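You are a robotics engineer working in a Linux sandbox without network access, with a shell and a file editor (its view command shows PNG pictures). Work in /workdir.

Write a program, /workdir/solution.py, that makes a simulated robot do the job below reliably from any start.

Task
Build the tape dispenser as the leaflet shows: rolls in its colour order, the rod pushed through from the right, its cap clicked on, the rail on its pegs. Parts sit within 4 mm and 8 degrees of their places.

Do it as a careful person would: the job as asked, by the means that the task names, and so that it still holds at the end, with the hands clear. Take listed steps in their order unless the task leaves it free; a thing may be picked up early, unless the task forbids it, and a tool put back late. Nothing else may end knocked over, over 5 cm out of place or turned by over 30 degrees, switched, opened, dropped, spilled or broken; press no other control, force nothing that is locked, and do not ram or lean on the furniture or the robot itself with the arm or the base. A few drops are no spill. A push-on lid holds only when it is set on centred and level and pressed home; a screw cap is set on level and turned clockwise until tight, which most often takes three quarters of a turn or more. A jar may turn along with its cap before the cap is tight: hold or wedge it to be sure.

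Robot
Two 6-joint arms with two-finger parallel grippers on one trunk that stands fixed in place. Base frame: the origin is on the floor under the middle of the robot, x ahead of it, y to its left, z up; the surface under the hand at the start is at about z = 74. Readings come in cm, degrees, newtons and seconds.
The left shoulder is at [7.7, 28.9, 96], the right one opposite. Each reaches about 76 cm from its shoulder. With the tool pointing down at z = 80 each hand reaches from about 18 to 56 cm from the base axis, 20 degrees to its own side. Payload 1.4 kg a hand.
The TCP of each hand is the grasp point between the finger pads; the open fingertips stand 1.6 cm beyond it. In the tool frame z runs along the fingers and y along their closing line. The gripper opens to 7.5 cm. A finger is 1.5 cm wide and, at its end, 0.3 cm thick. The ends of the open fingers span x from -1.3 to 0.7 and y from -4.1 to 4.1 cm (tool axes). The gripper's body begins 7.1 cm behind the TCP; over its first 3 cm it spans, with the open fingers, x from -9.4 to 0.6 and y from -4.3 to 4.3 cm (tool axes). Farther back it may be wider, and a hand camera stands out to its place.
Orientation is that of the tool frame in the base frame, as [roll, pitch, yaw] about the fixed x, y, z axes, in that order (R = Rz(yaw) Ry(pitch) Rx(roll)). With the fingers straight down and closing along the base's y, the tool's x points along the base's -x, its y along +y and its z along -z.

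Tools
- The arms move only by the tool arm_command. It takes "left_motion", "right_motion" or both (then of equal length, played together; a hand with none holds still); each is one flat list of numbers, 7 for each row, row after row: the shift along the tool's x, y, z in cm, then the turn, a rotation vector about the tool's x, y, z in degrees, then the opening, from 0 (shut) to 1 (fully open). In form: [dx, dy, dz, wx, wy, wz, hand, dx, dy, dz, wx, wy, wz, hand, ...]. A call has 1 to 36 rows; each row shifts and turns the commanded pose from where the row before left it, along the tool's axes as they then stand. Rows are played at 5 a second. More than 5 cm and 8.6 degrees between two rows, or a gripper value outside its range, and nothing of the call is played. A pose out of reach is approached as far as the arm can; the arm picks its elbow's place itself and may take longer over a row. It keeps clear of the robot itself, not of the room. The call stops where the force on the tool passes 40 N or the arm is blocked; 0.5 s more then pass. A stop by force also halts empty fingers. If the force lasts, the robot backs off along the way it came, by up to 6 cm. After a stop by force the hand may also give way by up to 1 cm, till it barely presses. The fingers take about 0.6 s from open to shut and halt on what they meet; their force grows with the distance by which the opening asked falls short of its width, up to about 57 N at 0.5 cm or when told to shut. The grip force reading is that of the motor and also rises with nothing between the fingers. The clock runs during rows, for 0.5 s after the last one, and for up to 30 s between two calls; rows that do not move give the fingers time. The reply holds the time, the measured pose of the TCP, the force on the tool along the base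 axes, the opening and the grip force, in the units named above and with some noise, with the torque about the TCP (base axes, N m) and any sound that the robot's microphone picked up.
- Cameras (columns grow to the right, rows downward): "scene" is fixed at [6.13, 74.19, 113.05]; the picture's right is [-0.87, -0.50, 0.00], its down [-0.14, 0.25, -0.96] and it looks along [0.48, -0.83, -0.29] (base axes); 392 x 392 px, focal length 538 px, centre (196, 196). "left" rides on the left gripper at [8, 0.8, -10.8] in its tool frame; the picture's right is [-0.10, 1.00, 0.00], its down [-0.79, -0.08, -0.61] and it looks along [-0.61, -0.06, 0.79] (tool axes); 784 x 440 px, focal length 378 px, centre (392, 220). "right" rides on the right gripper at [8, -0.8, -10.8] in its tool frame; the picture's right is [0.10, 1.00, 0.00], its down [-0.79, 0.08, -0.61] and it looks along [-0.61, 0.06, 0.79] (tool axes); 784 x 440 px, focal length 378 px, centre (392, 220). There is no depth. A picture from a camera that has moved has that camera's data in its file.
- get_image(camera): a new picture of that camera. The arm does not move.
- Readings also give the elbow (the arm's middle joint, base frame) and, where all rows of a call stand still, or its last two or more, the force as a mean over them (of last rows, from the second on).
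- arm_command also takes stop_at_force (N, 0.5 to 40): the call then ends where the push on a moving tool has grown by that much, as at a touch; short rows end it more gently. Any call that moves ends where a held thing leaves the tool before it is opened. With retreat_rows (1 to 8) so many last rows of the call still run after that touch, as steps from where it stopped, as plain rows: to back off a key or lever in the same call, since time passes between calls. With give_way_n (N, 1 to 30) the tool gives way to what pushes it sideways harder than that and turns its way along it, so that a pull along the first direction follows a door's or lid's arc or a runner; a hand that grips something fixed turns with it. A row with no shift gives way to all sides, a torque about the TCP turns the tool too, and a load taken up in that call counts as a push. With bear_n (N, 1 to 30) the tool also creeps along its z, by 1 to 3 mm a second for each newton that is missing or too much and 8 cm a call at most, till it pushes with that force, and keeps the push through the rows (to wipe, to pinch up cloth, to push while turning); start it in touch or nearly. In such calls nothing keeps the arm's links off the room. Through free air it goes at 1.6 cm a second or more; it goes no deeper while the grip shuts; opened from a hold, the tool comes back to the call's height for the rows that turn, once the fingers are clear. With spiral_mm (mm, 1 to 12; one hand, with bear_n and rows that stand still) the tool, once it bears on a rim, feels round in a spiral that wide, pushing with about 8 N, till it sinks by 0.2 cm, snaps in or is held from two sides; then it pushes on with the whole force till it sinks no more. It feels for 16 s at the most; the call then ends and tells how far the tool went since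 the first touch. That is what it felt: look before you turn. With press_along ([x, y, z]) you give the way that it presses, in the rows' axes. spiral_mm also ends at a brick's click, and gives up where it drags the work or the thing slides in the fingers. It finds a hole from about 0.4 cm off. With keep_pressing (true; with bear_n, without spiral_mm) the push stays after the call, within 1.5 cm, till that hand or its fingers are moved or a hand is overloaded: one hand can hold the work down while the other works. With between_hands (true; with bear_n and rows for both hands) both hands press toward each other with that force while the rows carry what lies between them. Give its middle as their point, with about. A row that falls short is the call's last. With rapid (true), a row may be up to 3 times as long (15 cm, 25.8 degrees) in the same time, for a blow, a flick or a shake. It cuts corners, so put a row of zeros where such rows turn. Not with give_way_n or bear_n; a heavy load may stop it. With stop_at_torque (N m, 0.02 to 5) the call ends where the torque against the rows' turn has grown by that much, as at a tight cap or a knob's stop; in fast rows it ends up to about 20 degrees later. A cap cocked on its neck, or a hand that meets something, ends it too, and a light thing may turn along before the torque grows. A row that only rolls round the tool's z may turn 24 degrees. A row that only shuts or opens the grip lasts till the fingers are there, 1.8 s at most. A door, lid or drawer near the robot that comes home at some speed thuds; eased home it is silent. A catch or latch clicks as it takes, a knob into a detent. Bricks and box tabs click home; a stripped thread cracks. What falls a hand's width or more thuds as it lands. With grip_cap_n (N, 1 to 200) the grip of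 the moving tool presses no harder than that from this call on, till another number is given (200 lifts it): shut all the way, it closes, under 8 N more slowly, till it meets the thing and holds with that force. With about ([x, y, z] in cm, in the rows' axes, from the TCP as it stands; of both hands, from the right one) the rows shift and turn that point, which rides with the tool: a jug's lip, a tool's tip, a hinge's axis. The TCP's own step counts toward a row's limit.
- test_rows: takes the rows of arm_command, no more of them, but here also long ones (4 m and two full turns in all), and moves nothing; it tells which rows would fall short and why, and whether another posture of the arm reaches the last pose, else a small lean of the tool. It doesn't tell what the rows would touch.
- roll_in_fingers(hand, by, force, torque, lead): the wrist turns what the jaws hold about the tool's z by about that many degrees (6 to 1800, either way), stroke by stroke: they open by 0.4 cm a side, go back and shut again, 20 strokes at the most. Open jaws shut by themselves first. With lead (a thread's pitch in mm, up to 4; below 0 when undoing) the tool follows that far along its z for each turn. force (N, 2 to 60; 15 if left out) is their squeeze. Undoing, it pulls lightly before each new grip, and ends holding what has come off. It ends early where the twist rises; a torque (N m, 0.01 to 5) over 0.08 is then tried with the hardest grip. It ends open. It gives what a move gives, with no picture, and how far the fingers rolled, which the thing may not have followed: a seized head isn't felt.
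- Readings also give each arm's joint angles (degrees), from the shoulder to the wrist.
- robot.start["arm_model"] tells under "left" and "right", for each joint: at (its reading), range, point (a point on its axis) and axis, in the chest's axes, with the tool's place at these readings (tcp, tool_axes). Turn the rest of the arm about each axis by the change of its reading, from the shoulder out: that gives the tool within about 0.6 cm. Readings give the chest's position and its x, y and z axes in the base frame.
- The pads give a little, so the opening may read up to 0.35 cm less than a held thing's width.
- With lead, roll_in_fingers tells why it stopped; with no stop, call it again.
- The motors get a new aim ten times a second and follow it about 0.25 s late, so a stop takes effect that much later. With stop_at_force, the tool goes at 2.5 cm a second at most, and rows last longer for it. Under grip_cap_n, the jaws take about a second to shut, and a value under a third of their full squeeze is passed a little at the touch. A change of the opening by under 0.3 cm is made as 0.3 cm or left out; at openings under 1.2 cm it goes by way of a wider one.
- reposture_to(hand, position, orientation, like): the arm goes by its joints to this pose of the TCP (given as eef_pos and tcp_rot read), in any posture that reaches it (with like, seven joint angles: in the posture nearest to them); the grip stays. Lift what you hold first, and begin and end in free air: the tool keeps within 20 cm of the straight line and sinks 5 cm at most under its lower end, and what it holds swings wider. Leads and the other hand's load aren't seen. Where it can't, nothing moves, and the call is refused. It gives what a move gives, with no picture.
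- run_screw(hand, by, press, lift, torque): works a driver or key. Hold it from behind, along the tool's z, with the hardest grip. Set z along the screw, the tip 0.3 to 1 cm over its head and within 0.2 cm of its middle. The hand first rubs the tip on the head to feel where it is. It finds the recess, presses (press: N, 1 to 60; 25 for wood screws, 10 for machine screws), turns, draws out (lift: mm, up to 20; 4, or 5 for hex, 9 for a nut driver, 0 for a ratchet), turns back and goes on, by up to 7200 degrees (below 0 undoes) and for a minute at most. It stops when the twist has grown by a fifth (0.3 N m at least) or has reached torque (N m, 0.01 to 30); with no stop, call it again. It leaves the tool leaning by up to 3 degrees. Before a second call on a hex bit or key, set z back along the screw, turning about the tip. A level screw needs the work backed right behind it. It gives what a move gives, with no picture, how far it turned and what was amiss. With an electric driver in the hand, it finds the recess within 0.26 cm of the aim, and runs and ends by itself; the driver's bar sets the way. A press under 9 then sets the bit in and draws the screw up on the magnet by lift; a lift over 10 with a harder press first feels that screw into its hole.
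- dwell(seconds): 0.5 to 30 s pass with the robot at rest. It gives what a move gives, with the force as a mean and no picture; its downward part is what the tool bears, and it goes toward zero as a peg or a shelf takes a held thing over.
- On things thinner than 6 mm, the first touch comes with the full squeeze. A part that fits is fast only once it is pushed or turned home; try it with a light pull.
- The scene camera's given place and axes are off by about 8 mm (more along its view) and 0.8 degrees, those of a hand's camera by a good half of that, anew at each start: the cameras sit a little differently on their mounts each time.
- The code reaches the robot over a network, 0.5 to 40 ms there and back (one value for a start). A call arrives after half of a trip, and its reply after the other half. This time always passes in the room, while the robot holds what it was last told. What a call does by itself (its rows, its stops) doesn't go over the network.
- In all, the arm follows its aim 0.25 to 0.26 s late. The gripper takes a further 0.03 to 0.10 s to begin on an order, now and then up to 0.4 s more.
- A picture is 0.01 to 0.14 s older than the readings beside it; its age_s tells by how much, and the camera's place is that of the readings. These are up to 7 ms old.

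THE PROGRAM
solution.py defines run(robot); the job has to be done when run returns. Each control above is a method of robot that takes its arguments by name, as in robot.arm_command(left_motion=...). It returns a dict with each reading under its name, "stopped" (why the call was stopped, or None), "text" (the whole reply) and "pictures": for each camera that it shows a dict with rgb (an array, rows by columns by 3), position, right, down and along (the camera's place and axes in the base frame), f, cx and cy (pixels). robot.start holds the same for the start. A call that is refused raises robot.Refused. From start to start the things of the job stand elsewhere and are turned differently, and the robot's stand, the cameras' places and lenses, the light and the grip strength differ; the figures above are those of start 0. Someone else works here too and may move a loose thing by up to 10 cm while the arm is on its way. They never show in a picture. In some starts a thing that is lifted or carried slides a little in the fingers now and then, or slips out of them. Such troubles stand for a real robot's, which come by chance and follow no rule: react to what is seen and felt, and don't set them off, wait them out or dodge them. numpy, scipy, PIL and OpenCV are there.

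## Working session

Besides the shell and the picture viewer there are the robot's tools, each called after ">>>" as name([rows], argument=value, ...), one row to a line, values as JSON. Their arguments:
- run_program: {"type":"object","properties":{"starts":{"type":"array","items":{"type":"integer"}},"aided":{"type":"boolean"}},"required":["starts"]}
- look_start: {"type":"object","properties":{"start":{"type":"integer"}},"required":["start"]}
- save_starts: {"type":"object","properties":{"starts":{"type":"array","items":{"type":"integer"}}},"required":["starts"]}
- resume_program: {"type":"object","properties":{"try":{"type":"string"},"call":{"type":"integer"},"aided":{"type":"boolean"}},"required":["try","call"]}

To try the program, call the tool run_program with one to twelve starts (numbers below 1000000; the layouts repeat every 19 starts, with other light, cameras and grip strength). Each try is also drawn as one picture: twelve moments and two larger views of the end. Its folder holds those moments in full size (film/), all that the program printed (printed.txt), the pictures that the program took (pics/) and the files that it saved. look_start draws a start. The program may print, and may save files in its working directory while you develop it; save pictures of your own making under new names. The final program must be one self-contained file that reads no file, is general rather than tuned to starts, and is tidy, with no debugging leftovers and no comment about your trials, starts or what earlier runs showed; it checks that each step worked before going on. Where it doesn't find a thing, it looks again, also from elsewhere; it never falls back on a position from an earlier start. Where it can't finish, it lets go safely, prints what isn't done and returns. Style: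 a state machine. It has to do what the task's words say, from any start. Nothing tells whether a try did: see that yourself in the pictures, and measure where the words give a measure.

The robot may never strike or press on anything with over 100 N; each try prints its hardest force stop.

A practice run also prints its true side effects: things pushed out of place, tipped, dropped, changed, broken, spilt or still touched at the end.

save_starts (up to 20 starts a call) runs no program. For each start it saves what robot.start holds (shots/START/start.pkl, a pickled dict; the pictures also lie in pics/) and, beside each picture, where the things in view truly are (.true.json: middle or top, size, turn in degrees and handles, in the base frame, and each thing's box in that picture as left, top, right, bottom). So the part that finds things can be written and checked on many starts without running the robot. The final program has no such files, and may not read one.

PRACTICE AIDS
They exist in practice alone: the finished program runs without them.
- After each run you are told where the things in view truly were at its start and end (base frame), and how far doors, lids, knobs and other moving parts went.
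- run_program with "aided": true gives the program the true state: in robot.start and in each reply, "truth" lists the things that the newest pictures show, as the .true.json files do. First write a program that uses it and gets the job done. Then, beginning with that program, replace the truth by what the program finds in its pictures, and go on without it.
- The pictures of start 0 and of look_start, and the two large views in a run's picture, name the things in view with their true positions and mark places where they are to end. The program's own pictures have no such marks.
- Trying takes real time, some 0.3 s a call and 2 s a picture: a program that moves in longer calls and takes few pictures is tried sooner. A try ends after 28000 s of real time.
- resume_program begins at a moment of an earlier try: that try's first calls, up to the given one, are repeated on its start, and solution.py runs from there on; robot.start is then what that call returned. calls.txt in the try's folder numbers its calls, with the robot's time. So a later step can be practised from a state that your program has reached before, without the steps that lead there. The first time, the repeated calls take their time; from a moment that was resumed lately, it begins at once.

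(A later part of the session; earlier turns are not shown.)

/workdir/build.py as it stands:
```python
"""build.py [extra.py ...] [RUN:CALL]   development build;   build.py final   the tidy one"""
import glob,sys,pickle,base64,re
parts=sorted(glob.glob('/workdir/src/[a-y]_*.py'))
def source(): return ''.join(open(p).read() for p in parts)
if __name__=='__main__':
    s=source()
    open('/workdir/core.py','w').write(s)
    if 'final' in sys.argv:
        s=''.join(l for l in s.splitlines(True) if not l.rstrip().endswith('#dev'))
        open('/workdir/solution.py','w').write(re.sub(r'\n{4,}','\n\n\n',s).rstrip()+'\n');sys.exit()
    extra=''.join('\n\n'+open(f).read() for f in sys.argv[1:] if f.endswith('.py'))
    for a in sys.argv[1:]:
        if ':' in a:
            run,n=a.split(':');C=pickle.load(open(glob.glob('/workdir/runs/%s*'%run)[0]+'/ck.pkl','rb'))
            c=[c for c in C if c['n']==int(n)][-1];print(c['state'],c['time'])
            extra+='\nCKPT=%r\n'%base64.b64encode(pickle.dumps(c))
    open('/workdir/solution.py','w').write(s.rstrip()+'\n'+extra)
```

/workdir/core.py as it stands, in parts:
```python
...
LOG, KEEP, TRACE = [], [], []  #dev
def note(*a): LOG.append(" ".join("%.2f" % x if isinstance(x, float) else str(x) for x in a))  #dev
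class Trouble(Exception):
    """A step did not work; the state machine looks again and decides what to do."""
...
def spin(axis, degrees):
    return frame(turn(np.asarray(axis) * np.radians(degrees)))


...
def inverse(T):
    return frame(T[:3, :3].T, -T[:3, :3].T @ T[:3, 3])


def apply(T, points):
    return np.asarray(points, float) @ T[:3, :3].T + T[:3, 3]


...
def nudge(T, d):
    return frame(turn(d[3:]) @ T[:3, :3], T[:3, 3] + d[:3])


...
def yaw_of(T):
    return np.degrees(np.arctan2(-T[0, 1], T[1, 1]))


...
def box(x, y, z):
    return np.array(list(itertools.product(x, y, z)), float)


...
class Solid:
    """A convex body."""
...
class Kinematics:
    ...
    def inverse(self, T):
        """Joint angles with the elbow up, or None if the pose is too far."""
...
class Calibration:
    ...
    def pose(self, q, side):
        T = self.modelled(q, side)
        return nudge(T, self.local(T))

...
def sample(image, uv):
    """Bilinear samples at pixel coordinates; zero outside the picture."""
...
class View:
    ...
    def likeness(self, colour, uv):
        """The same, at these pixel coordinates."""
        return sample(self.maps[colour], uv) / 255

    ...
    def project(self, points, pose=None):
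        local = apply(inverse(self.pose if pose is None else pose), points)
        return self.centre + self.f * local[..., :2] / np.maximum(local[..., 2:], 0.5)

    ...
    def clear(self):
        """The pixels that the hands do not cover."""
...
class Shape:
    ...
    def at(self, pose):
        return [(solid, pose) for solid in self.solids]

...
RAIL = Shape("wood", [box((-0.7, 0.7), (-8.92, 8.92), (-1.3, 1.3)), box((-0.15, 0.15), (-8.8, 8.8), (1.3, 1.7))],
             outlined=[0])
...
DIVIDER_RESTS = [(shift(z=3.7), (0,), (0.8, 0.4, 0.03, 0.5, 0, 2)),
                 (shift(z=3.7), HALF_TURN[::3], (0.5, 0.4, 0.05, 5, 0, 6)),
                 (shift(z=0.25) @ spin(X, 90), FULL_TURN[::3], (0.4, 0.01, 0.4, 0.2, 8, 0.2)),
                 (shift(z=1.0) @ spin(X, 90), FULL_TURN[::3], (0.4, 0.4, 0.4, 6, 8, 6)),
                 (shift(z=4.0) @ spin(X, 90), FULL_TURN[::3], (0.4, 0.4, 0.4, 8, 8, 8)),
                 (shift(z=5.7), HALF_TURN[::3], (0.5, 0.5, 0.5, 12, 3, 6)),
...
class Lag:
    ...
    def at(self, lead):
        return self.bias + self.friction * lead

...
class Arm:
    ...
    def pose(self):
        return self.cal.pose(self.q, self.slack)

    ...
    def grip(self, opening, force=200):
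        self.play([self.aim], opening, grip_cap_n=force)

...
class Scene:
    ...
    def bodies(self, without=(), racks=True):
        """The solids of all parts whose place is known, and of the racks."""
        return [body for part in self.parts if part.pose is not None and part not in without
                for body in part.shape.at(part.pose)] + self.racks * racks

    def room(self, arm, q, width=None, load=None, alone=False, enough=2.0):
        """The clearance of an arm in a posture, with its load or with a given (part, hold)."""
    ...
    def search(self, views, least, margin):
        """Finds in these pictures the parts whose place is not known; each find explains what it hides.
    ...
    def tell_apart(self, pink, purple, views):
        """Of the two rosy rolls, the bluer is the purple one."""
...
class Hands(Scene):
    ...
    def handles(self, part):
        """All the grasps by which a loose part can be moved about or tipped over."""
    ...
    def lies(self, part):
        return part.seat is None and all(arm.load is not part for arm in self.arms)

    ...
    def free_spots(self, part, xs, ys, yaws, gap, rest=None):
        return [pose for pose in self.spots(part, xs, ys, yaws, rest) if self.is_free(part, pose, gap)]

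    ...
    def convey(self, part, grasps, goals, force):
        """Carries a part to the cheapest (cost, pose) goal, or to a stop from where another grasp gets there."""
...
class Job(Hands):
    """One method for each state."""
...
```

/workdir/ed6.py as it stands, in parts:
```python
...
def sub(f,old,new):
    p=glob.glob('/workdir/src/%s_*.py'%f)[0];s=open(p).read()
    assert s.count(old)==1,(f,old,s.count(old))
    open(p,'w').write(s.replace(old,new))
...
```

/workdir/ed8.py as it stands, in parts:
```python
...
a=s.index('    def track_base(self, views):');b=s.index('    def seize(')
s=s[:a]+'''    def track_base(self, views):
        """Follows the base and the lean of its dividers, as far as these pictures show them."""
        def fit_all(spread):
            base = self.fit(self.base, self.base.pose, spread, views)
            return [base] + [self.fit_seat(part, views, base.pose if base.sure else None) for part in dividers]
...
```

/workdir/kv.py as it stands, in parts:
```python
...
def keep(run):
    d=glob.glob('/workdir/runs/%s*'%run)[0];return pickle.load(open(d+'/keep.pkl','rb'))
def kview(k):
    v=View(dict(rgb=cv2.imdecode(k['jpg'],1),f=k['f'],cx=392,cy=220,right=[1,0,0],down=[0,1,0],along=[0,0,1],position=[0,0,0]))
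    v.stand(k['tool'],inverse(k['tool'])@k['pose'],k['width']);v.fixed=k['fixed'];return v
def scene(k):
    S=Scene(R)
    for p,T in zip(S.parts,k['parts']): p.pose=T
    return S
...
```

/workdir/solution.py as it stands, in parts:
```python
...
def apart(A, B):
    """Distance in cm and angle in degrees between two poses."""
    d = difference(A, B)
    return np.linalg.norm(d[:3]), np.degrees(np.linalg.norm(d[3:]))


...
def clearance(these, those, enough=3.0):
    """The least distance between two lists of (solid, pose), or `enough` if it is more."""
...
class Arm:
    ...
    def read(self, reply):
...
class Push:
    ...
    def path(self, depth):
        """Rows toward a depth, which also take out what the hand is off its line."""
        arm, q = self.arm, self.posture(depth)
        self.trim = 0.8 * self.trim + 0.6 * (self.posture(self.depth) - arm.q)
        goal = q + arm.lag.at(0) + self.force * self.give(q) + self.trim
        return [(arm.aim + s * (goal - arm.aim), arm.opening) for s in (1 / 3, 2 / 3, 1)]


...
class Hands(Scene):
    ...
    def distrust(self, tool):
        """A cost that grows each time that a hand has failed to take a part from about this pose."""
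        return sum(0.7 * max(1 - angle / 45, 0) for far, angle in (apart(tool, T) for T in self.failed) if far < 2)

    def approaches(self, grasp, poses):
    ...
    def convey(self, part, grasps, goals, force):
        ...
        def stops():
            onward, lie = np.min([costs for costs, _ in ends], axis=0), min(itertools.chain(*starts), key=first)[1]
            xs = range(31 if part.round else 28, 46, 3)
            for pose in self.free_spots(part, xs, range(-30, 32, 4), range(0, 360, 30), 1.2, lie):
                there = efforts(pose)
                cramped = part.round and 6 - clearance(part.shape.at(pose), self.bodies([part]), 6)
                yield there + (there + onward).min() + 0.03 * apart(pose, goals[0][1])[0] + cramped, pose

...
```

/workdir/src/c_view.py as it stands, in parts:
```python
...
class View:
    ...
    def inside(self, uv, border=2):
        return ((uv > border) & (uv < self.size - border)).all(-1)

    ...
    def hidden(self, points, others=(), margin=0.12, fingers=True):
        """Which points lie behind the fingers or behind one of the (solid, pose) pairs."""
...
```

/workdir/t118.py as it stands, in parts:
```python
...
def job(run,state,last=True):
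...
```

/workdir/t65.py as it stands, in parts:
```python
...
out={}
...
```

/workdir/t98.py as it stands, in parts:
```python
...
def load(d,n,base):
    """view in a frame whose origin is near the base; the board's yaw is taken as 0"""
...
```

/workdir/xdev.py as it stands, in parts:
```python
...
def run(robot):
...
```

View /workdir/v/a.png

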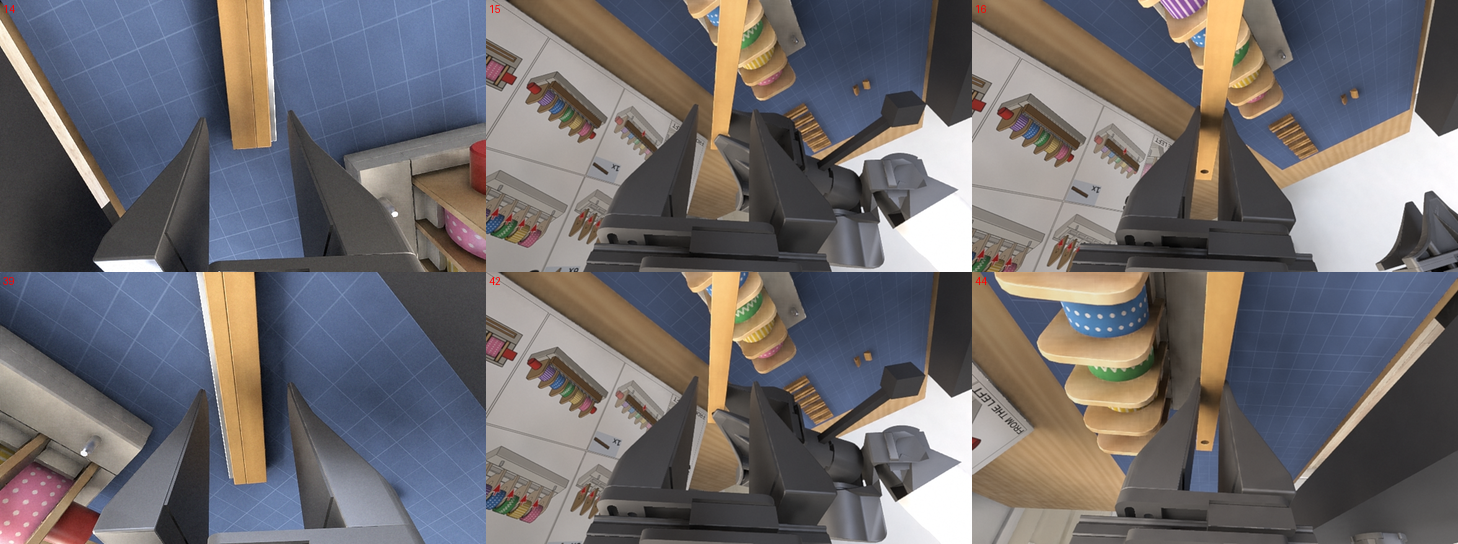

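```bash
cd /workdir && sed -n 95,135p src/c_view.py && python3 - <<'E'
from ed6 import sub
sub('h','''            self.tell_apart(*rosy, views)
''','''            self.tell_apart(*rosy, views)
        if self.rail.pose is not None and self.lies(self.rail) and abs(self.rail.pose[2, 2]) < 0.7:
            self.find_blade(views)
''')
sub('h','''    def find_leaflet(self, views):''','''    def find_blade(self, views):
        """Of the two edges of a fallen rail, the one with a bright strip along it is its top."""
        def shine(pose, height):
            points = apply(pose, box((0,), np.arange(-8, 8.5, 0.5), (height,)))
            return sum(sample(view.clear(), uv) @ np.maximum(view.likeness("steel", uv), view.likeness("glare", uv))
                       for view in views for uv in [view.project(points)])

        poses = self.rail.pose, self.rail.pose @ spin(Y, 180)
        note("blade", *[shine(pose, h) for pose in poses for h in (1.5, 2.2)])  #dev
        self.rail.pose = max(poses, key=lambda pose: shine(pose, 1.5) - shine(pose, 2.2))

    def find_leaflet(self, views):''')
sub('i','''    def lies(self, part):
        return part.seat is None and all(arm.load is not part for arm in self.arms)

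''','')
sub('h','''    def lost(self):''','''    def lies(self, part):
        return part.seat is None and all(arm.load is not part for arm in self.arms)

    def lost(self):''')
sub('i','''        arm.load, arm.hold, arm.grasp = part, inverse(grasp.tool @ nudge(np.eye(4), miss)), grasp
''','''        arm.load, arm.hold, arm.grasp, arm.origin = part, inverse(grasp.tool @ nudge(np.eye(4), miss)), grasp, None
''')
E
python3 build.py xdev.py; cat > t125.py <<'E'
from kv import *
import core
for run,idx,at in(('118',range(1,11),11),('123',range(2,12),12),('123',range(18,28),28),('123',range(29,39),39),('121',range(2,12),12),('117',range(1,11),11)):
    K=keep(run);S=scene(K[at]);V=[kview(K[i]) for i in idx]
    S.find_blade(V);print(run,at,core.LOG[-1])
# the rail that lay on the cap's rack, and the roll rack that was taken for it
K=keep('121');C=pickle.load(open(glob.glob('runs/121*')[0]+'/ck.pkl','rb'))
V=[kview(k) for k in K[-12:-2]];S=scene(K[-3]);S.rail.pose=None;S.racks=[(Solid(p),T) for p,T in C[-1]['racks']]
core.LOG.clear();S.search(V,0.6,0);print(core.LOG,S.rail.pose)
E
python3 t125.py
```

```text
        shades = Shades(self.raw, self.gain)
        self.maps = {colour: (255 * rule(shades) + 0.5).astype(np.uint8) for colour, rule in COLOURS.items()}

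    def stand(self, tool, mount, width):
        """Sets the pose of the hand that took the picture."""
        self.tool, self.pose = tool, tool @ mount
        self.fingers = finger_solids(tool, width) + [(PALM, tool)]

    def map(self, colour):
        """How much each pixel looks like that material, from 0 to 1."""
        return self.maps[colour].astype(np.float32) / 255

    def likeness(self, colour, uv):
        """The same, at these pixel coordinates."""
        return sample(self.maps[colour], uv) / 255

    def rays(self, uv):
        return np.c_[(uv - self.centre) / self.f, np.ones(len(uv))]

    def project(self, points, pose=None):
        local = apply(inverse(self.pose if pose is None else pose), points)
        return self.centre + self.f * local[..., :2] / np.maximum(local[..., 2:], 0.5)

    def inside(self, uv, border=2):
        return ((uv > border) & (uv < self.size - border)).all(-1)

    def onto(self, uv, z, pose=None):
        """Where the sight lines of these pixels meet the level z."""
        pose = self.pose if pose is None else pose
        rays = self.rays(uv) @ pose[:3, :3].T
        return pose[:3, 3] + rays * ((z - pose[2, 3]) / np.minimum(rays[:, 2], -1e-3))[:, None]

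    def clear(self):
        """The pixels that the hands do not cover."""
        if self.uncovered is None:
            mask = np.ones(self.raw.shape[:2], np.uint8)
            for solid, T in self.fingers:
                points = apply(T, solid.points)
                if apply(inverse(self.pose), points)[:, 2].max() > 2:
                    cv2.fillConvexPoly(mask, cv2.convexHull(self.project(points).clip(-9999, 9999).astype(np.int32)), 0)
            self.uncovered = cv2.erode(mask, square(11))
118 11 blade 124.51765 32.513725 63.988235 8.466667
123 12 blade 37.788235 0.098039225 64.91765 6.3137255
123 28 blade 5.4 4.2 122.57648 0.0
123 39 blade 2.184314 3.2509806 119.219604 0.0
121 12 blade 40.95294 0.92549026 65.5451 6.156863
117 11 blade 23.866669 0.0 15.90196 0.0
['found rail [-3.15 16.49  1.17] -149.60 0.85 0.75', 'blade 120.364716 0.0 67.89412 5.592157'] [[-0.03  0.51 -0.86 -3.15]
 [ 0.04 -0.86 -0.51 16.49]
 [-1.   -0.05  0.01  1.18]
 [ 0.    0.    0.    1.  ]]
```

```bash
cd /workdir && grep -n "def hidden" -A14 src/c_view.py; python3 - <<'E'
from ed6 import sub
sub('h','''        def shine(pose, height):
            points = apply(pose, box((0,), np.arange(-8, 8.5, 0.5), (height,)))
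            return sum(sample(view.clear(), uv) @ np.maximum(view.likeness("steel", uv), view.likeness("glare", uv))
                       for view in views for uv in [view.project(points)])

        poses = self.rail.pose, self.rail.pose @ spin(Y, 180)
        note("blade", *[shine(pose, h) for pose in poses for h in (1.5, 2.2)])  #dev
        self.rail.pose = max(poses, key=lambda pose: shine(pose, 1.5) - shine(pose, 2.2))
''','''        def shine(pose):
            points, values = apply(pose, box((0,), np.arange(-8, 8.5, 0.5), (1.55,))), [0]
            for view in views:
                uv = view.project(points[~view.hidden(points, self.bodies([self.rail]) + RAIL.at(pose)[:1])])
                uv = uv[view.inside(uv)]
                values += list(view.likeness("steel", uv) - view.likeness("mat", uv))
            note("blade", np.mean(values), len(values))  #dev
            return np.mean(values)

        self.rail.pose = max(self.rail.pose, self.rail.pose @ spin(Y, 180), key=shine)
''')
E
python3 build.py xdev.py; sed -i 's/core.LOG\[-1\]/core.LOG[-2:]/' t125.py; python3 t125.py
```

```text
138:    def hidden(self, points, others=(), margin=0.12, fingers=True):
139-        """Which points lie behind the fingers or behind one of the (solid, pose) pairs."""
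140-        eye, out = self.pose[:3, 3], np.zeros(len(points), bool)
141-        rays = points - eye
142-        rays = rays / np.linalg.norm(rays, axis=1, keepdims=True)
143-        for solid, T in itertools.chain(self.fingers if fingers else (), others):
144-            middle = apply(T, solid.centre) - eye
145-            close = middle @ middle - np.maximum(rays @ middle, 0) ** 2 < (solid.radius + 3 * abs(margin)) ** 2
146-            if close.any():
147-                back = inverse(T)
148-                out[close] |= solid.blocks(apply(back, eye), apply(back, points[close]), margin)
149-        return out
150-
151-
152-def grid_points(view):
118 11 ['blade 0.99 113', 'blade 0.17 99']
123 12 ['blade 0.21 93', 'blade 0.98 58']
123 28 ['blade -0.10 111', 'blade 0.99 81']
123 39 ['blade -0.10 111', 'blade 0.99 80']
121 12 ['blade 0.23 93', 'blade 0.98 58']
117 11 ['blade -0.37 88', 'blade 0.94 16']
['found rail [-3.15 16.49  1.17] -149.60 0.85 0.75', 'blade 0.96 91', 'blade 0.30 96'] [[-0.03  0.51 -0.86 -3.15]
 [ 0.04 -0.86 -0.51 16.49]
 [-1.   -0.05  0.01  1.18]
 [ 0.    0.    0.    1.  ]]
```

```bash
cd /workdir && sed -i 's/^SEED,SIGNS=.*/SEED,SIGNS=1,(1,)/' xside.py && python3 build.py xdev.py xside.py 110_start412:510; grep "^== set_divider" runs/110_start412/log.txt runs/110_start417/log.txt runs/110_start403/log.txt
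```

```text
set_rail 892.1
runs/110_start412/log.txt:== set_divider call 51 t 127.70
runs/110_start412/log.txt:== set_divider call 67 t 162.80
runs/110_start412/log.txt:== set_divider call 82 t 193.40
runs/110_start412/log.txt:== set_divider call 107 t 250.10
runs/110_start412/log.txt:== set_divider call 127 t 294.70
runs/110_start412/log.txt:== set_divider call 146 t 338.30
runs/110_start417/log.txt:== set_divider call 64 t 149.50
runs/110_start417/log.txt:== set_divider call 82 t 187.30
runs/110_start417/log.txt:== set_divider call 113 t 244.60
runs/110_start417/log.txt:== set_divider call 137 t 285.80
runs/110_start417/log.txt:== set_divider call 155 t 317.60
runs/110_start417/log.txt:== set_divider call 172 t 349.50
runs/110_start403/log.txt:== set_divider call 66 t 160.00
runs/110_start403/log.txt:== set_divider call 89 t 208.60
runs/110_start403/log.txt:== set_divider call 107 t 245.40
runs/110_start403/log.txt:== set_divider call 128 t 292.60
runs/110_start403/log.txt:== set_divider call 174 t 378.80
runs/110_start403/log.txt:== set_divider call 193 t 420.40
```

>>> resume_program(try="110_start412", call=510)

```text
start 412: the program ran to its end; ended at 1108 s after 100 calls; force stops 0; side effects: none; picture: runs/124_start412/film.png
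truly, at the start (base frame, cm): dispenser base middle [34.2, 10.3, 76.8], turned 125.0 degrees; divider middle [38.5, 48.8, 78.5], turned -90.0 degrees; divider middle [38.6, 44.8, 78.5], turned -90.0 degrees; divider middle [38.6, 40.8, 78.5], turned -90.0 degrees; divider middle [38.6, 36.8, 78.5], turned -90.0 degrees; divider middle [38.6, 32.8, 78.5], turned -90.0 degrees; divider middle [38.6, 28.8, 78.5], turned -90.0 degrees; washi tape middle [25.1, -16.9, 77.2], turned 179.0 degrees; washi tape middle [25.1, -28.1, 77.2], turned 179.0 degrees; washi tape middle [25.1, -5.7, 77.2], turned 179.0 degrees; washi tape middle [25.1, -22.5, 77.2], turned 179.0 degrees; washi tape middle [25.1, -11.3, 77.2], turned 179.0 degrees; dispenser rod middle [43.1, -16.4, 76.2], turned -92.0 degrees; front rail middle [22.1, 11.8, 76.3], turned -90.0 degrees; end cap middle [25.6, 32.8, 76.2], turned -90.0 degrees; blue project board middle [30.6, 10.3, 75.1], turned -90.0 degrees
truly, at the end (base frame, cm): dispenser base middle [35.6, 2.3, 76.8], turned -94.0 degrees; divider middle [37.4, 10.6, 80.0], turned 86.0 degrees; divider middle [37.1, 7.3, 80.0], turned 86.0 degrees; divider middle [36.9, 3.9, 80.0], turned 86.0 degrees; divider middle [36.7, 0.5, 80.0], turned 86.0 degrees; divider middle [36.4, -2.8, 80.0], turned -94.0 degrees; divider middle [36.2, -6.2, 80.0], turned -94.0 degrees; washi tape middle [37.3, 9.1, 79.8], turned -4.0 degrees; washi tape middle [37.0, 5.8, 79.8], turned -4.0 degrees; washi tape middle [36.8, 2.4, 79.8], turned -4.0 degrees; washi tape middle [36.5, -1.0, 79.8], turned -4.0 degrees; washi tape middle [36.3, -4.4, 79.8], turned -4.0 degrees; dispenser rod middle [36.9, 1.8, 79.8], turned -4.0 degrees; front rail middle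 [32.0, 2.6, 79.0], turned 86.0 degrees; end cap middle [37.6, 12.0, 79.8], turned 176.0 degrees; folded teal t-shirt middle [49.6, -48.2, 77.1], turned -89.0 degrees
The dispenser is built.
```

```bash
cd /workdir; grep -v "^look\|^  trim\|^  vice\|^slid\|^track\|^final\|relocate base\|^lifted\|^at grasp\|^left_\|^right_" runs/124*/log.txt | cut -c1-170 | tail -n +6 | head -60
```

```text
TIPPED left [-4.88 14.9   1.3 ] -120.20 1
found rail [-6.12 12.64  0.72] 60.00 0.88 0.75
blade 0.24 93
blade 0.98 57
LIES [ 1.   -0.   -0.03] [-6.12 12.64  0.72] 60.05
== turn_rail call 552 t 985.90
convey rail left 4.33 0.17 2.90 [-4.1  13.94  0.7 ] -30.00 2.92
relocate rail [ 0.12 -0.09 -0.1  -0.16  0.37  0.03] 1.00 110
gripped 2.93 38.80 [-0.04  0.01 -0.05 -0.    0.13 -0.07]
down [ 0.05  0.04  0.02 -0.09  0.04  0.15]
relocate rail [-0.01 -0.06  0.   -0.    0.    0.21] 0.96 108
chose rail left 4.00 0
relocate rail [-0.   -0.    0.    0.   -0.   -0.02] 0.89 65
gripped 2.90 57.80 [-0.05  0.1  -0.14 -0.04 -0.07 -0.11]
relocate rail [-0.09  0.07  0.   -0.11 -0.06 -0.2 ] 0.97 78
gripped 1.30 37.60 [ 0.02  0.04  0.03 -0.21  0.09 -0.24]
== set_rail call 585 t 1066.10
hold [ 0.03  0.03  0.01 -0.2  -0.27  0.17] 0.95 163
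poise [-1.31 -0.5   1.01 -1.37 -0.5   0.85]
hold [-0.01  0.01 -0.    0.01  0.17 -0.06] 0.98 168
poise [0.   0.02 0.02 0.02 0.02 0.02]
guided [-0.    0.02  0.15  0.03  0.14 -0.07]
pressed 3 steps 5.3 N short 0.62 False
seated rail [ 0.01  0.06  0.03  0.08  0.33 -0.04] 0.96 170
== inspect call 606 t 1091.50
== end call 610 t 1108.30
```

```bash
cd /workdir && cp -r src src_bak17 && cat > xedge.py <<'E'
def until(J,cond,state):
    nxt=Job.next_state
    J.next_state=lambda:None if cond() else nxt(J)
    J.run(state);del J.next_state
def on_edge(J,rng):
    """practice only: stands the next divider on its long edge"""
    p=min((d for d in J.dividers if d.seat is None),key=lambda d:d.pose[1,3])
    for _ in range(3):
        if abs(p.pose[2,0])>0.9: break
        spots=J.free_spots(p,range(26,46,3),range(8,36,3),range(0,360,30),2,DIVIDER_RESTS[-1][0])
        J.convey(p,J.handles(p),[(rng.uniform(0,1.5),s) for s in rng.permutation(spots)[:60]],30)
    note('EDGE',p.pose[:3,3],p.pose[2,:3],yaw_of(p.pose));p.pose=None
def experiment(J,state):
    rng=np.random.default_rng(3);n=lambda parts:sum(p.seat is not None for p in parts)
    for k in(5,6):
        try: on_edge(J,rng)
        except Trouble as t: note('XTROUBLE',t)
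        until(J,lambda:n(J.dividers)>=k,'recover')
        if n(J.dividers)<k: return
    guide=J.guide
    def slip(arm,seats,speed):
        if len(seats)==2:
            del J.guide;guide(arm,seats[:1],speed);arm.grip(3.3);note('SLIP');arm.width=0;raise Trouble('slipped')
        return guide(arm,seats,speed)
    J.guide=slip
    until(J,lambda:n(J.rolls)>=2,'set_roll')
E
python3 build.py xdev.py xedge.py 110_start412:127
```

```text
set_divider 294.7
```

>>> resume_program(try="110_start412", call=127)

```text
start 412: the program ran to its end; ended at 932 s after 234 calls; force stops 0; side effects: none; picture: runs/125_start412/film.png
truly, at the start (base frame, cm): dispenser base middle [34.2, 10.3, 76.8], turned 125.0 degrees; divider middle [38.5, 48.8, 78.5], turned -90.0 degrees; divider middle [38.6, 44.8, 78.5], turned -90.0 degrees; divider middle [38.6, 40.8, 78.5], turned -90.0 degrees; divider middle [38.6, 36.8, 78.5], turned -90.0 degrees; divider middle [38.6, 32.8, 78.5], turned -90.0 degrees; divider middle [38.6, 28.8, 78.5], turned -90.0 degrees; washi tape middle [25.1, -16.9, 77.2], turned 179.0 degrees; washi tape middle [25.1, -28.1, 77.2], turned 179.0 degrees; washi tape middle [25.1, -5.7, 77.2], turned 179.0 degrees; washi tape middle [25.1, -22.5, 77.2], turned 179.0 degrees; washi tape middle [25.1, -11.3, 77.2], turned 179.0 degrees; dispenser rod middle [43.1, -16.4, 76.2], turned -92.0 degrees; front rail middle [22.1, 11.8, 76.3], turned -90.0 degrees; end cap middle [25.6, 32.8, 76.2], turned -90.0 degrees; blue project board middle [30.6, 10.3, 75.1], turned -90.0 degrees
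truly, at the end (base frame, cm): dispenser base middle [35.5, 2.0, 76.8], turned -95.0 degrees; divider middle [38.5, 48.8, 78.5], turned -90.0 degrees; divider middle [27.7, 14.7, 77.6], turned 0.0 degrees; divider middle [36.8, 3.6, 80.0], turned 86.0 degrees; divider middle [36.5, 0.2, 80.0], turned 86.0 degrees; divider middle [36.3, -3.2, 80.0], turned -94.0 degrees; divider middle [36.0, -6.6, 80.0], turned -95.0 degrees; washi tape middle [25.1, -16.9, 77.2], turned 175.0 degrees; washi tape middle [25.1, -28.1, 77.2], turned 175.0 degrees; washi tape middle [25.1, -5.7, 77.2], turned 175.0 degrees; washi tape middle [25.1, -22.5, 77.2], turned 175.0 degrees; washi tape middle [25.1, -11.3, 77.2], turned 175.0 degrees; dispenser rod middle [43.1, -16.4, 76.2], turned -69.0 degrees; front rail middle [22.1, 11.8, 76.3], turned -90.0 degrees; end cap middle [25.6, 32.8, 76.2], turned -90.0 degrees; blue project board middle [30.6, 10.3, 75.1], turned -90.0 degrees
set_divider: the fingers did not get round the divider
set_divider: the fingers did not get round the divider
set_divider: the fingers did not get round the divider
set_divider: the fingers did not get round the divider
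set_divider: the fingers did not get round the divider
set_divider: the fingers did not get round the divider
set_divider: the fingers did not get round the divider
Not done: the pink roll is not built in; the yellow roll is not built in; the green roll is not built in; the blue roll is not built in; the purple roll is not built in; the rod is not built in; the cap is not built in; the divider is not built in; the rail is not built in; the rod is not home; the cap is not clicked on.
```

```bash
cd /workdir; grep -v "^look\|^  trim\|^  vice\|^slid\|^track\|^final\|relocate base\|^lifted\|^at grasp\|^left_\|^right_\|^hold\|^poise\|relocate.*roll\|relocate rod\|relocate cap\|relocate rail" runs/125*/log.txt | cut -c1-150 | head -120
```

```text
convey divider left 1.17 0.83 0.50 [-1.93  1.02  2.8 ] 90.00 8.50
relocate divider [-0.17 -0.03 -0.   -0.03 -0.    0.14] 0.82 94
gripped 0.46 29.80 [ 0.    0.08 -0.04  0.29 -0.23  0.06]
down [ 0.08 -0.25  0.61 -1.4  -0.08  0.07]
relocate divider [-0.98  0.09 -0.02 -0.04  2.11 -0.1 ] 0.99 171
EDGE [-2.91  1.11  2.78] [-1.    0.04 -0.  ] 89.89
== recover call 145 t 331.20
== survey call 146 t 333.10
relocate divider [-0.01 -0.    0.01 -0.01  0.   -0.07] 0.92 566
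found divider [-2.8   1.07  2.8 ] -89.80 0.80 0.75
== set_divider call 169 t 392.90
convey divider left 6.26 1.50 0.50 [-2.93  4.05  2.81] -89.82 5.00
relocate divider [-0.01 -0.03  0.02  0.04 -0.07 -0.03] 0.90 171
gripped 0.46 17.80 [-0.03 -0.15  0.01  0.08 -0.48  0.22]
down [-0.03  0.12  0.1  -0.2  -0.11  0.25]
relocate divider [ 0.06  0.31  0.01  0.05 -0.08  0.33] 0.89 171
convey divider left 5.22 0.83 0.50 [-1.96  8.08  3.7 ] 105.00 9.22
relocate divider [-0.01 -0.02 -0.    0.06 -0.11 -0.29] 0.91 171
TROUBLE set_divider the fingers did not get round the divider
== recover call 186 t 445.60
== survey call 187 t 447.40
relocate divider [ 0.   -0.    0.    0.05  0.   -0.03] 0.92 566
relocate divider [ 0.02  0.03  0.01 -0.19  0.13  0.37] 0.89 920
== set_divider call 210 t 504.90
convey divider left 5.91 0.83 0.50 [-1.97  8.08  3.7 ] 105.00 9.23
relocate divider [-0.02 -0.1  -0.    0.04 -0.11 -0.36] 0.94 171
TROUBLE set_divider the fingers did not get round the divider
== recover call 215 t 527.30
== survey call 216 t 529.10
relocate divider [-0.    0.   -0.   -0.01 -0.    0.01] 0.92 566
relocate divider [ 0.02  0.11 -0.   -0.13  0.04  0.32] 0.88 946
== set_divider call 239 t 586.40
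convey divider left 6.58 0.83 0.50 [-1.97  8.08  3.7 ] 105.00 9.22
relocate divider [-0.02 -0.1   0.    0.02 -0.03 -0.28] 0.94 171
TROUBLE set_divider the fingers did not get round the divider
== recover call 244 t 607.70
== survey call 245 t 609.40
relocate divider [0.   0.   0.   0.02 0.   0.  ] 0.91 566
relocate divider [ 0.01  0.09  0.   -0.11  0.09  0.31] 0.89 931
== set_divider call 268 t 667.00
convey divider left 7.27 0.83 0.50 [-1.98  8.09  3.7 ] 105.00 9.23
relocate divider [-0.01 -0.11  0.    0.02 -0.1  -0.29] 0.94 171
TROUBLE set_divider the fingers did not get round the divider
== recover call 273 t 688.70
== survey call 274 t 690.50
relocate divider [ 0.   -0.   -0.01 -0.01 -0.    0.04] 0.92 566
relocate divider [ 0.01  0.09 -0.   -0.02  0.11  0.36] 0.88 936
== set_divider call 297 t 748.10
convey divider left 7.97 0.83 0.50 [-1.98  8.09  3.7 ] 105.00 9.22
relocate divider [-0.02 -0.08  0.    0.03 -0.13 -0.4 ] 0.94 171
TROUBLE set_divider the fingers did not get round the divider
== recover call 302 t 769.60
== survey call 303 t 771.30
relocate divider [ 0.    0.    0.   -0.01  0.   -0.06] 0.91 566
relocate divider [ 0.02  0.09 -0.   -0.03  0.13  0.35] 0.89 927
== set_divider call 326 t 828.50
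convey divider left 8.66 0.83 0.50 [-1.98  8.09  3.7 ] 105.00 9.22
relocate divider [-0.02 -0.09 -0.    0.03 -0.08 -0.37] 0.94 171
TROUBLE set_divider the fingers did not get round the divider
== recover call 331 t 849.70
== survey call 332 t 851.50
relocate divider [-0.   -0.    0.01 -0.01  0.   -0.02] 0.91 567
relocate divider [ 0.02  0.1   0.   -0.1   0.06  0.34] 0.89 936
== set_divider call 355 t 908.60
convey divider left 9.34 0.83 0.50 [-1.98  8.09  3.7 ] 105.00 9.23
relocate divider [-0.02 -0.09  0.    0.02 -0.09 -0.34] 0.94 171
TROUBLE set_divider the fingers did not get round the divider
== recover call 360 t 930.00
== end call 361 t 931.70
```

```bash
cd /workdir && grep -n "at grasp\|^look.*\(43[0-9]\|44[0-9]\)\.\|^lifted" runs/125*/log.txt | head -12; cat > t126.py <<'E'
from t118 import *
np.set_printoptions(precision=2,suppress=True,linewidth=200)
T=pickle.load(open('runs/125_start412/trace.pkl','rb'));J=job('125_start412','recover',False);J=job('125_start412','set_divider');a=J.left
for t in T:
    if 425<t['time']<448 or 310<t['time']<331:
        P=a.cal.pose(t['q'],a.slack);A=a.cal.pose(t['aims'][-1],a.slack)
        print(t['time'],t['load'],t['q'].round(),(t['aims'][-1]-t['q']).round(1),t['f'],P[:3,3],P[:3,2],P[:3,0],'room %.2f'%J.room(a,t['q'],3.0,(J.dividers[0],np.eye(4)) if 0 else None,True))
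for d in J.dividers: print(d.pose[:3,3],d.pose[2,:3])
E
python3 t126.py; python3 kv.py 125 2 0.8 0 1 14 15
```

```text
4:at grasp [ 0.02  0.02 -0.    0.26 -0.04  0.15]
6:lifted 0.46 [ 0.06  0.06  0.28  0.44 -0.65  0.01] [0.1, 1.0, -2.6]
41:at grasp [-0.03 -0.13  0.13 -0.12 -0.31  0.02]
43:lifted 0.46 [-0.08 -0.02 -0.05  0.01 -0.3  -0.19] [-0.8, 0.1, -2.5]
48:look 14 left True [ 0.01  0.07 -0.1 ] 439.20
50:at grasp [-0.   -0.01  0.59  0.02 -0.12  0.  ]
82:at grasp [-0.1  -0.03  0.51 -0.19 -0.43  0.02]
114:at grasp [-0.03  0.02  0.59  0.09 -0.07 -0.  ]
146:at grasp [-0.05 -0.13  0.47 -0.19 -0.45 -0.08]
178:at grasp [-0.06  0.    0.55  0.14 -0.17 -0.32]
210:at grasp [ 0.05 -0.05  0.55  0.25  0.14 -0.42]
242:at grasp [ 0.02 -0.05  0.51  0.04 -0.1   0.01]
310.8 divider [-33.   3. 145. -11.  67. -22.] [-0.4 -0.8 -0.4  0.7 -0.7 -0. ] [0.1, 1.0, -2.6] [ 6.62 34.68 10.58] [ 0.76  0.01 -0.64] [-0.64  0.01 -0.76] room 2.00
312.9 divider [-18.  -0. 141.   4.  89.  -3.] [-0.  -0.4 -0.3  0.6  0.2  0.5] [-4.1, -0.1, -1.4] [ 5.75 29.72 10.57] [ 0.58  0.15 -0.8 ] [-0.78 -0.18 -0.6 ] room 2.00
315.0 divider [ -7.   5. 131.  24.  99.  19.] [ 0.   0.  -0.   0.1  0.3  0.3] [-3.0, 0.0, -1.0] [ 4.74 24.75 10.4 ] [ 0.35  0.18 -0.92] [-0.82 -0.41 -0.4 ] room 2.00
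317.2 divider [ -2.  11. 122.  41.  98.  39.] [ 0.1 -0.1 -0.1  0.2 -0.5  0.4] [-3.8, -0.2, -1.3] [ 3.81 20.15 10.33] [ 0.14  0.12 -0.98] [-0.76 -0.63 -0.18] room 2.00
319.3 divider [  0.  17. 117.  50.  89.  54.] [ 0.3 -0.3  0.3  0.2 -0.5  0.4] [-4.1, 0.4, -0.3] [ 2.7  15.76 10.04] [-0.03 -0.04 -1.  ] [-0.6  -0.8   0.04] room 2.00
321.4 divider [  1.  19. 121.  50.  77.  68.] [ 0.3 -0.3  0.7 -0.2 -0.6  0.6] [1.7, 0.4, 1.4] [ 0.94 11.28  9.48] [-0.12 -0.25 -0.96] [-0.4  -0.88  0.27] room 2.00
323.5 divider [  3.  17. 131.  39.  62.  82.] [ 0.1 -1.1  0.6 -0.3 -0.8  0.4] [3.0, 0.9, -2.4] [-0.71  6.79  9.25] [-0.1  -0.47 -0.88] [-0.17 -0.86  0.48] room 1.99
325.5 divider [  7.  15. 145.  18.  51. 101.] [-0.  -0.8  1.  -0.9 -1.   0.5] [3.5, 2.3, -0.9] [-2.32  2.99  8.7 ] [-0.01 -0.64 -0.77] [ 0.01 -0.77  0.64] room 1.50
327.6 divider [  7.  27. 147.   4.  50. 101.] [-0.1  0.8  0.8 -0.9  0.4  0.2] [-0.7, 0.6, 5.5] [-2.75  2.8   4.32] [-0.02 -0.66 -0.75] [ 0.02 -0.75  0.66] room 1.07
328.3 divider [  7.  27. 147.   4.  49. 101.] [ 0.1 -0.6  0.4 -0.4  0.1  0.3] [-1.5, 0.2, 0.2] [-2.75  2.8   4.33] [-0.02 -0.66 -0.75] [ 0.02 -0.75  0.66] room 1.08
329.2 divider [  7.  27. 147.   4.  49. 101.] [ 0.2 -0.5  0.4 -0.4  0.   0.3] [-1.6, -1.5, 0.5] [-2.69  2.83  4.36] [-0.01 -0.66 -0.75] [ 0.02 -0.75  0.66] room 1.02
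425.2 divider [ 43.  22. 124.  35.  91. -45.] [-0.2 -0.7  0.6  0.  -0.1 -0. ] [0.5, -2.7, -0.3] [-2.83  3.53  4.54] [-0.   -0.01 -1.  ] [-0.01  1.   -0.01] room 1.21
427.1 None [ 43.  17. 120.  45.  91. -45.] [-0.1 -1.1 -0.   0.  -0.3  0. ] [-0.7, 1.7, -2.8] [-2.91  3.65  8.58] [-0.01 -0.01 -1.  ] [-0.01  1.   -0.01] room 1.55
439.2 None [ 54.  48.  88.  79. 113. -27.] [0.4 0.2 0.3 0.2 0.5 0.4] [-1.6, 4.4, 1.8] [-2.65  2.55  8.78] [-0.01  0.63 -0.78] [-0.02  0.78  0.63] room 0.33
441.8 None [ 55.  48.  89.  79. 113. -27.] [ 0.3  0.4  0.9 -0.8  0.4  0.5] [0.3, 0.2, 1.0] [-3.02  2.6   8.88] [-0.01  0.64 -0.77] [0.01 0.77 0.64] room 0.76
443.7 None [ 55.  54.  89.  73. 113. -27.] [ 0.1  1.1  0.2 -1.6 -0.2  0.3] [-2.7, 4.5, 5.0] [-2.92  2.48  4.69] [-0.    0.64 -0.77] [-0.    0.77  0.64] room 0.36
445.6 None [ 55.  49.  89.  79. 113. -27.] [ 0.1 -1.3  0.1  0.2 -0.4 -0.4] [-0.7, -0.2, -1.9] [-2.95  2.57  8.61] [-0.01  0.64 -0.77] [0.   0.77 0.64] room 0.55
447.4 None [ 55.  45.  87.  85. 113. -27.] [ 0.2 -1.  -0.2  0.5 -0.4 -0.2] [0.1, 0.0, -2.1] [-2.96  2.69 12.1 ] [-0.01  0.64 -0.77] [0.   0.77 0.64] room 2.00
[  5.66 -13.6    5.16] [0. 0. 1.]
[ 7.99 38.49  3.7 ] [-0.  0.  1.]
[  5.91 -10.15   5.17] [ 0.   -0.01  1.  ]
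[-2.87  4.37  2.83] [ 1.   -0.    0.01]
[ 6.19 -6.74  5.15] [-0. -0.  1.]
[  5.39 -17.     5.17] [ 0. -0.  1.]
```

View /workdir/v/a.png

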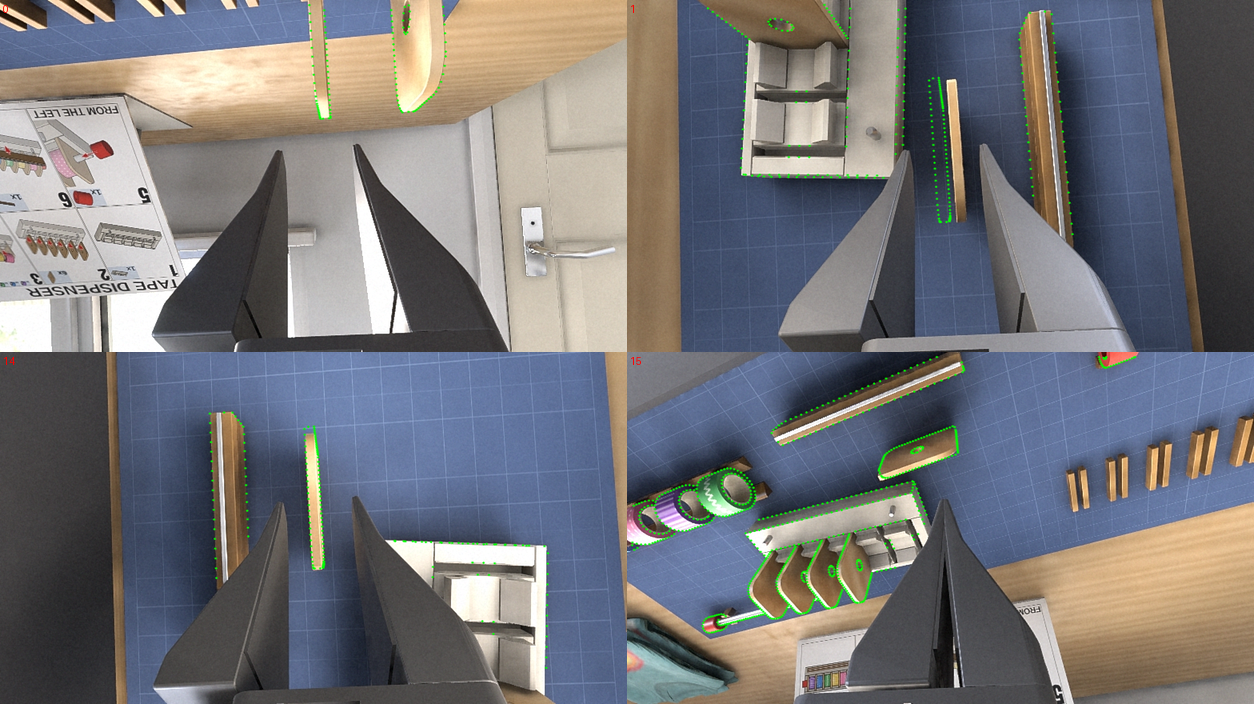

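```bash
cd /workdir && python3 - <<'E'
import glob,os,collections
for d in sorted(glob.glob('runs/*_start*')):
    b=os.path.basename(d);r=int(b[:3])
    if r<65 or r>116 or not os.path.exists(d+'/printed.txt') or 'def experiment' in open(d+'/solution.py').read(): continue
    t=open(d+'/printed.txt').read();L=[l for l in t.splitlines() if 'get round' in l]
    if L: print(b,collections.Counter(L),'BUILT' if 'is built' in t else 'FAIL')
E
python3 - <<'E'
from ed6 import sub
sub('i','''        """A cost that grows each time that a hand has failed to take a part from about this pose."""
        return sum(0.7 * max(1 - angle / 45, 0) for far, angle in (apart(tool, T) for T in self.failed) if far < 2)
''','''        """A cost for having failed to take a part from about this pose; a second failure rules it out."""
        count = sum(max(1 - angle / 45, 0) for far, angle in (apart(tool, T) for T in self.failed) if far < 2)
        return 0.7 * count if count < 1.8 else np.inf
''')
sub('i','''                cramped = part.round and 6 - clearance(part.shape.at(pose), self.bodies([part]), 6)
''','''                cramped = part is not self.base and 6 - clearance(part.shape.at(pose), self.bodies([part]), 6)
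''')
E
python3 build.py xdev.py xedge.py 110_start412:127
```

```text
086_start129 Counter({'push_rod: the fingers did not get round the divider': 1}) BUILT
113_start508 Counter({'take_rod: the fingers did not get round the rod': 3}) FAIL
set_divider 294.7
```

```bash
cd /workdir && ls && ls runs | tail -8 && wc -l solution.py src/*
```

```text
__pycache__
build.py
camstat.py
core.py
core_096.py
core_111.py
core_old.py
dbg.py
dims.py
e1.py
ed1.py
ed10.py
ed11.py
ed12.py
ed13.py
ed14.py
ed2.py
ed3.py
ed4.py
ed5.py
ed6.py
ed7.py
ed8.py
ed9.py
fake.py
fin.py
final_065.py
final_087.py
final_096.py
final_098.py
final_111.py
final_115.py
final_116.py
final_try.py
fit1.py
fl.sh
grid.py
kin.py
kv.py
ld.py
lg.sh
lib0.py
lib1.py
lint.py
meas.py
mont.py
o87.py
o96.py
o98.py
off.py
ov.py
p11.py
pics
plot.py
prep.py
prep2.py
r1.py
r2.py
runs
shots
slides.py
solution.py
src
src_bak1
src_bak10
src_bak11
src_bak12
src_bak13
src_bak14
src_bak15
src_bak16
src_bak17
src_bak2
src_bak3
src_bak4
src_bak5
src_bak6
src_bak7
src_bak8
src_bak9
start0
t1.py
t10.py
t100.pkl
t100.py
t101.py
t102.py
t102.txt
t103.py
t104.py
t105.py
t105.txt
t106.py
t107.pkl
t107.py
t108.py
t109.py
t11.py
t110.py
t111.py
t112.py
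t113.py
t114.pkl
t114.py
t115.py
t116.py
t117.py
t118.py
t119.py
t12.py
t120.py
t121.py
t122.py
t123.py
t124.py
t125.py
t126.py
t13.py
t14.py
t15.py
t16.py
t17.py
t18.py
t19.py
t2.py
t20.py
t21.py
t22.py
t23.py
t24.py
t25.py
t26.py
t27.py
t28.py
t29.py
t3.py
t30.py
t31.py
t32.py
t33.py
t34.py
t35.py
t36.py
t37.py
t38.py
t39.py
t4.py
t40.py
t41.py
t42.py
t43.py
t44.py
t45.py
t46.py
t47.py
t48.py
t49.py
t5.py
t50.py
t51.py
t52.py
t53.py
t54.py
t55.py
t56.py
t57.py
t6.py
t60.py
t61.pkl
t61.py
t62.py
t63.py
t64.py
t65.py
t65a.pkl
t65b.pkl
t66.py
t67.py
t68.py
t69.py
t7.py
t70.py
t71.py
t72.py
t73.py
t74.pkl
t74.py
t75.py
t76.py
t77.py
t78.py
t79.py
t8.py
t80.py
t81.py
t82.py
t83.py
t84.py
t85.py
t86.py
t87.py
t88.py
t89.py
t9.py
t90.py
t91.py
t92.py
t93.py
t94.py
t95.py
t96.py
t97.py
t98.py
t99.py
v
why.py
x1.py
x10.py
x2.py
x3.py
x4.py
x5.py
x6.py
x7.py
x8.py
x9.py
xboard.py
xbump.py
xdeep.py
xdev.py
xdrop.py
xedge.py
xexp.py
xf.py
xland.py
xrail.py
xrec.py
xs.py
xside.py
xstop.py
118_start412
119_start412
120_start412
121_start412
122_start412
123_start412
124_start412
125_start412
  2573 solution.py
   190 src/a_head.py
   155 src/b_kin.py
   259 src/c_view.py
   175 src/d_fit.py
   144 src/e_parts.py
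   330 src/f_arm.py
    86 src/g_find.py
   247 src/h_scene.py
   365 src/i_hands.py
   535 src/j_job.py
  5059 total
```

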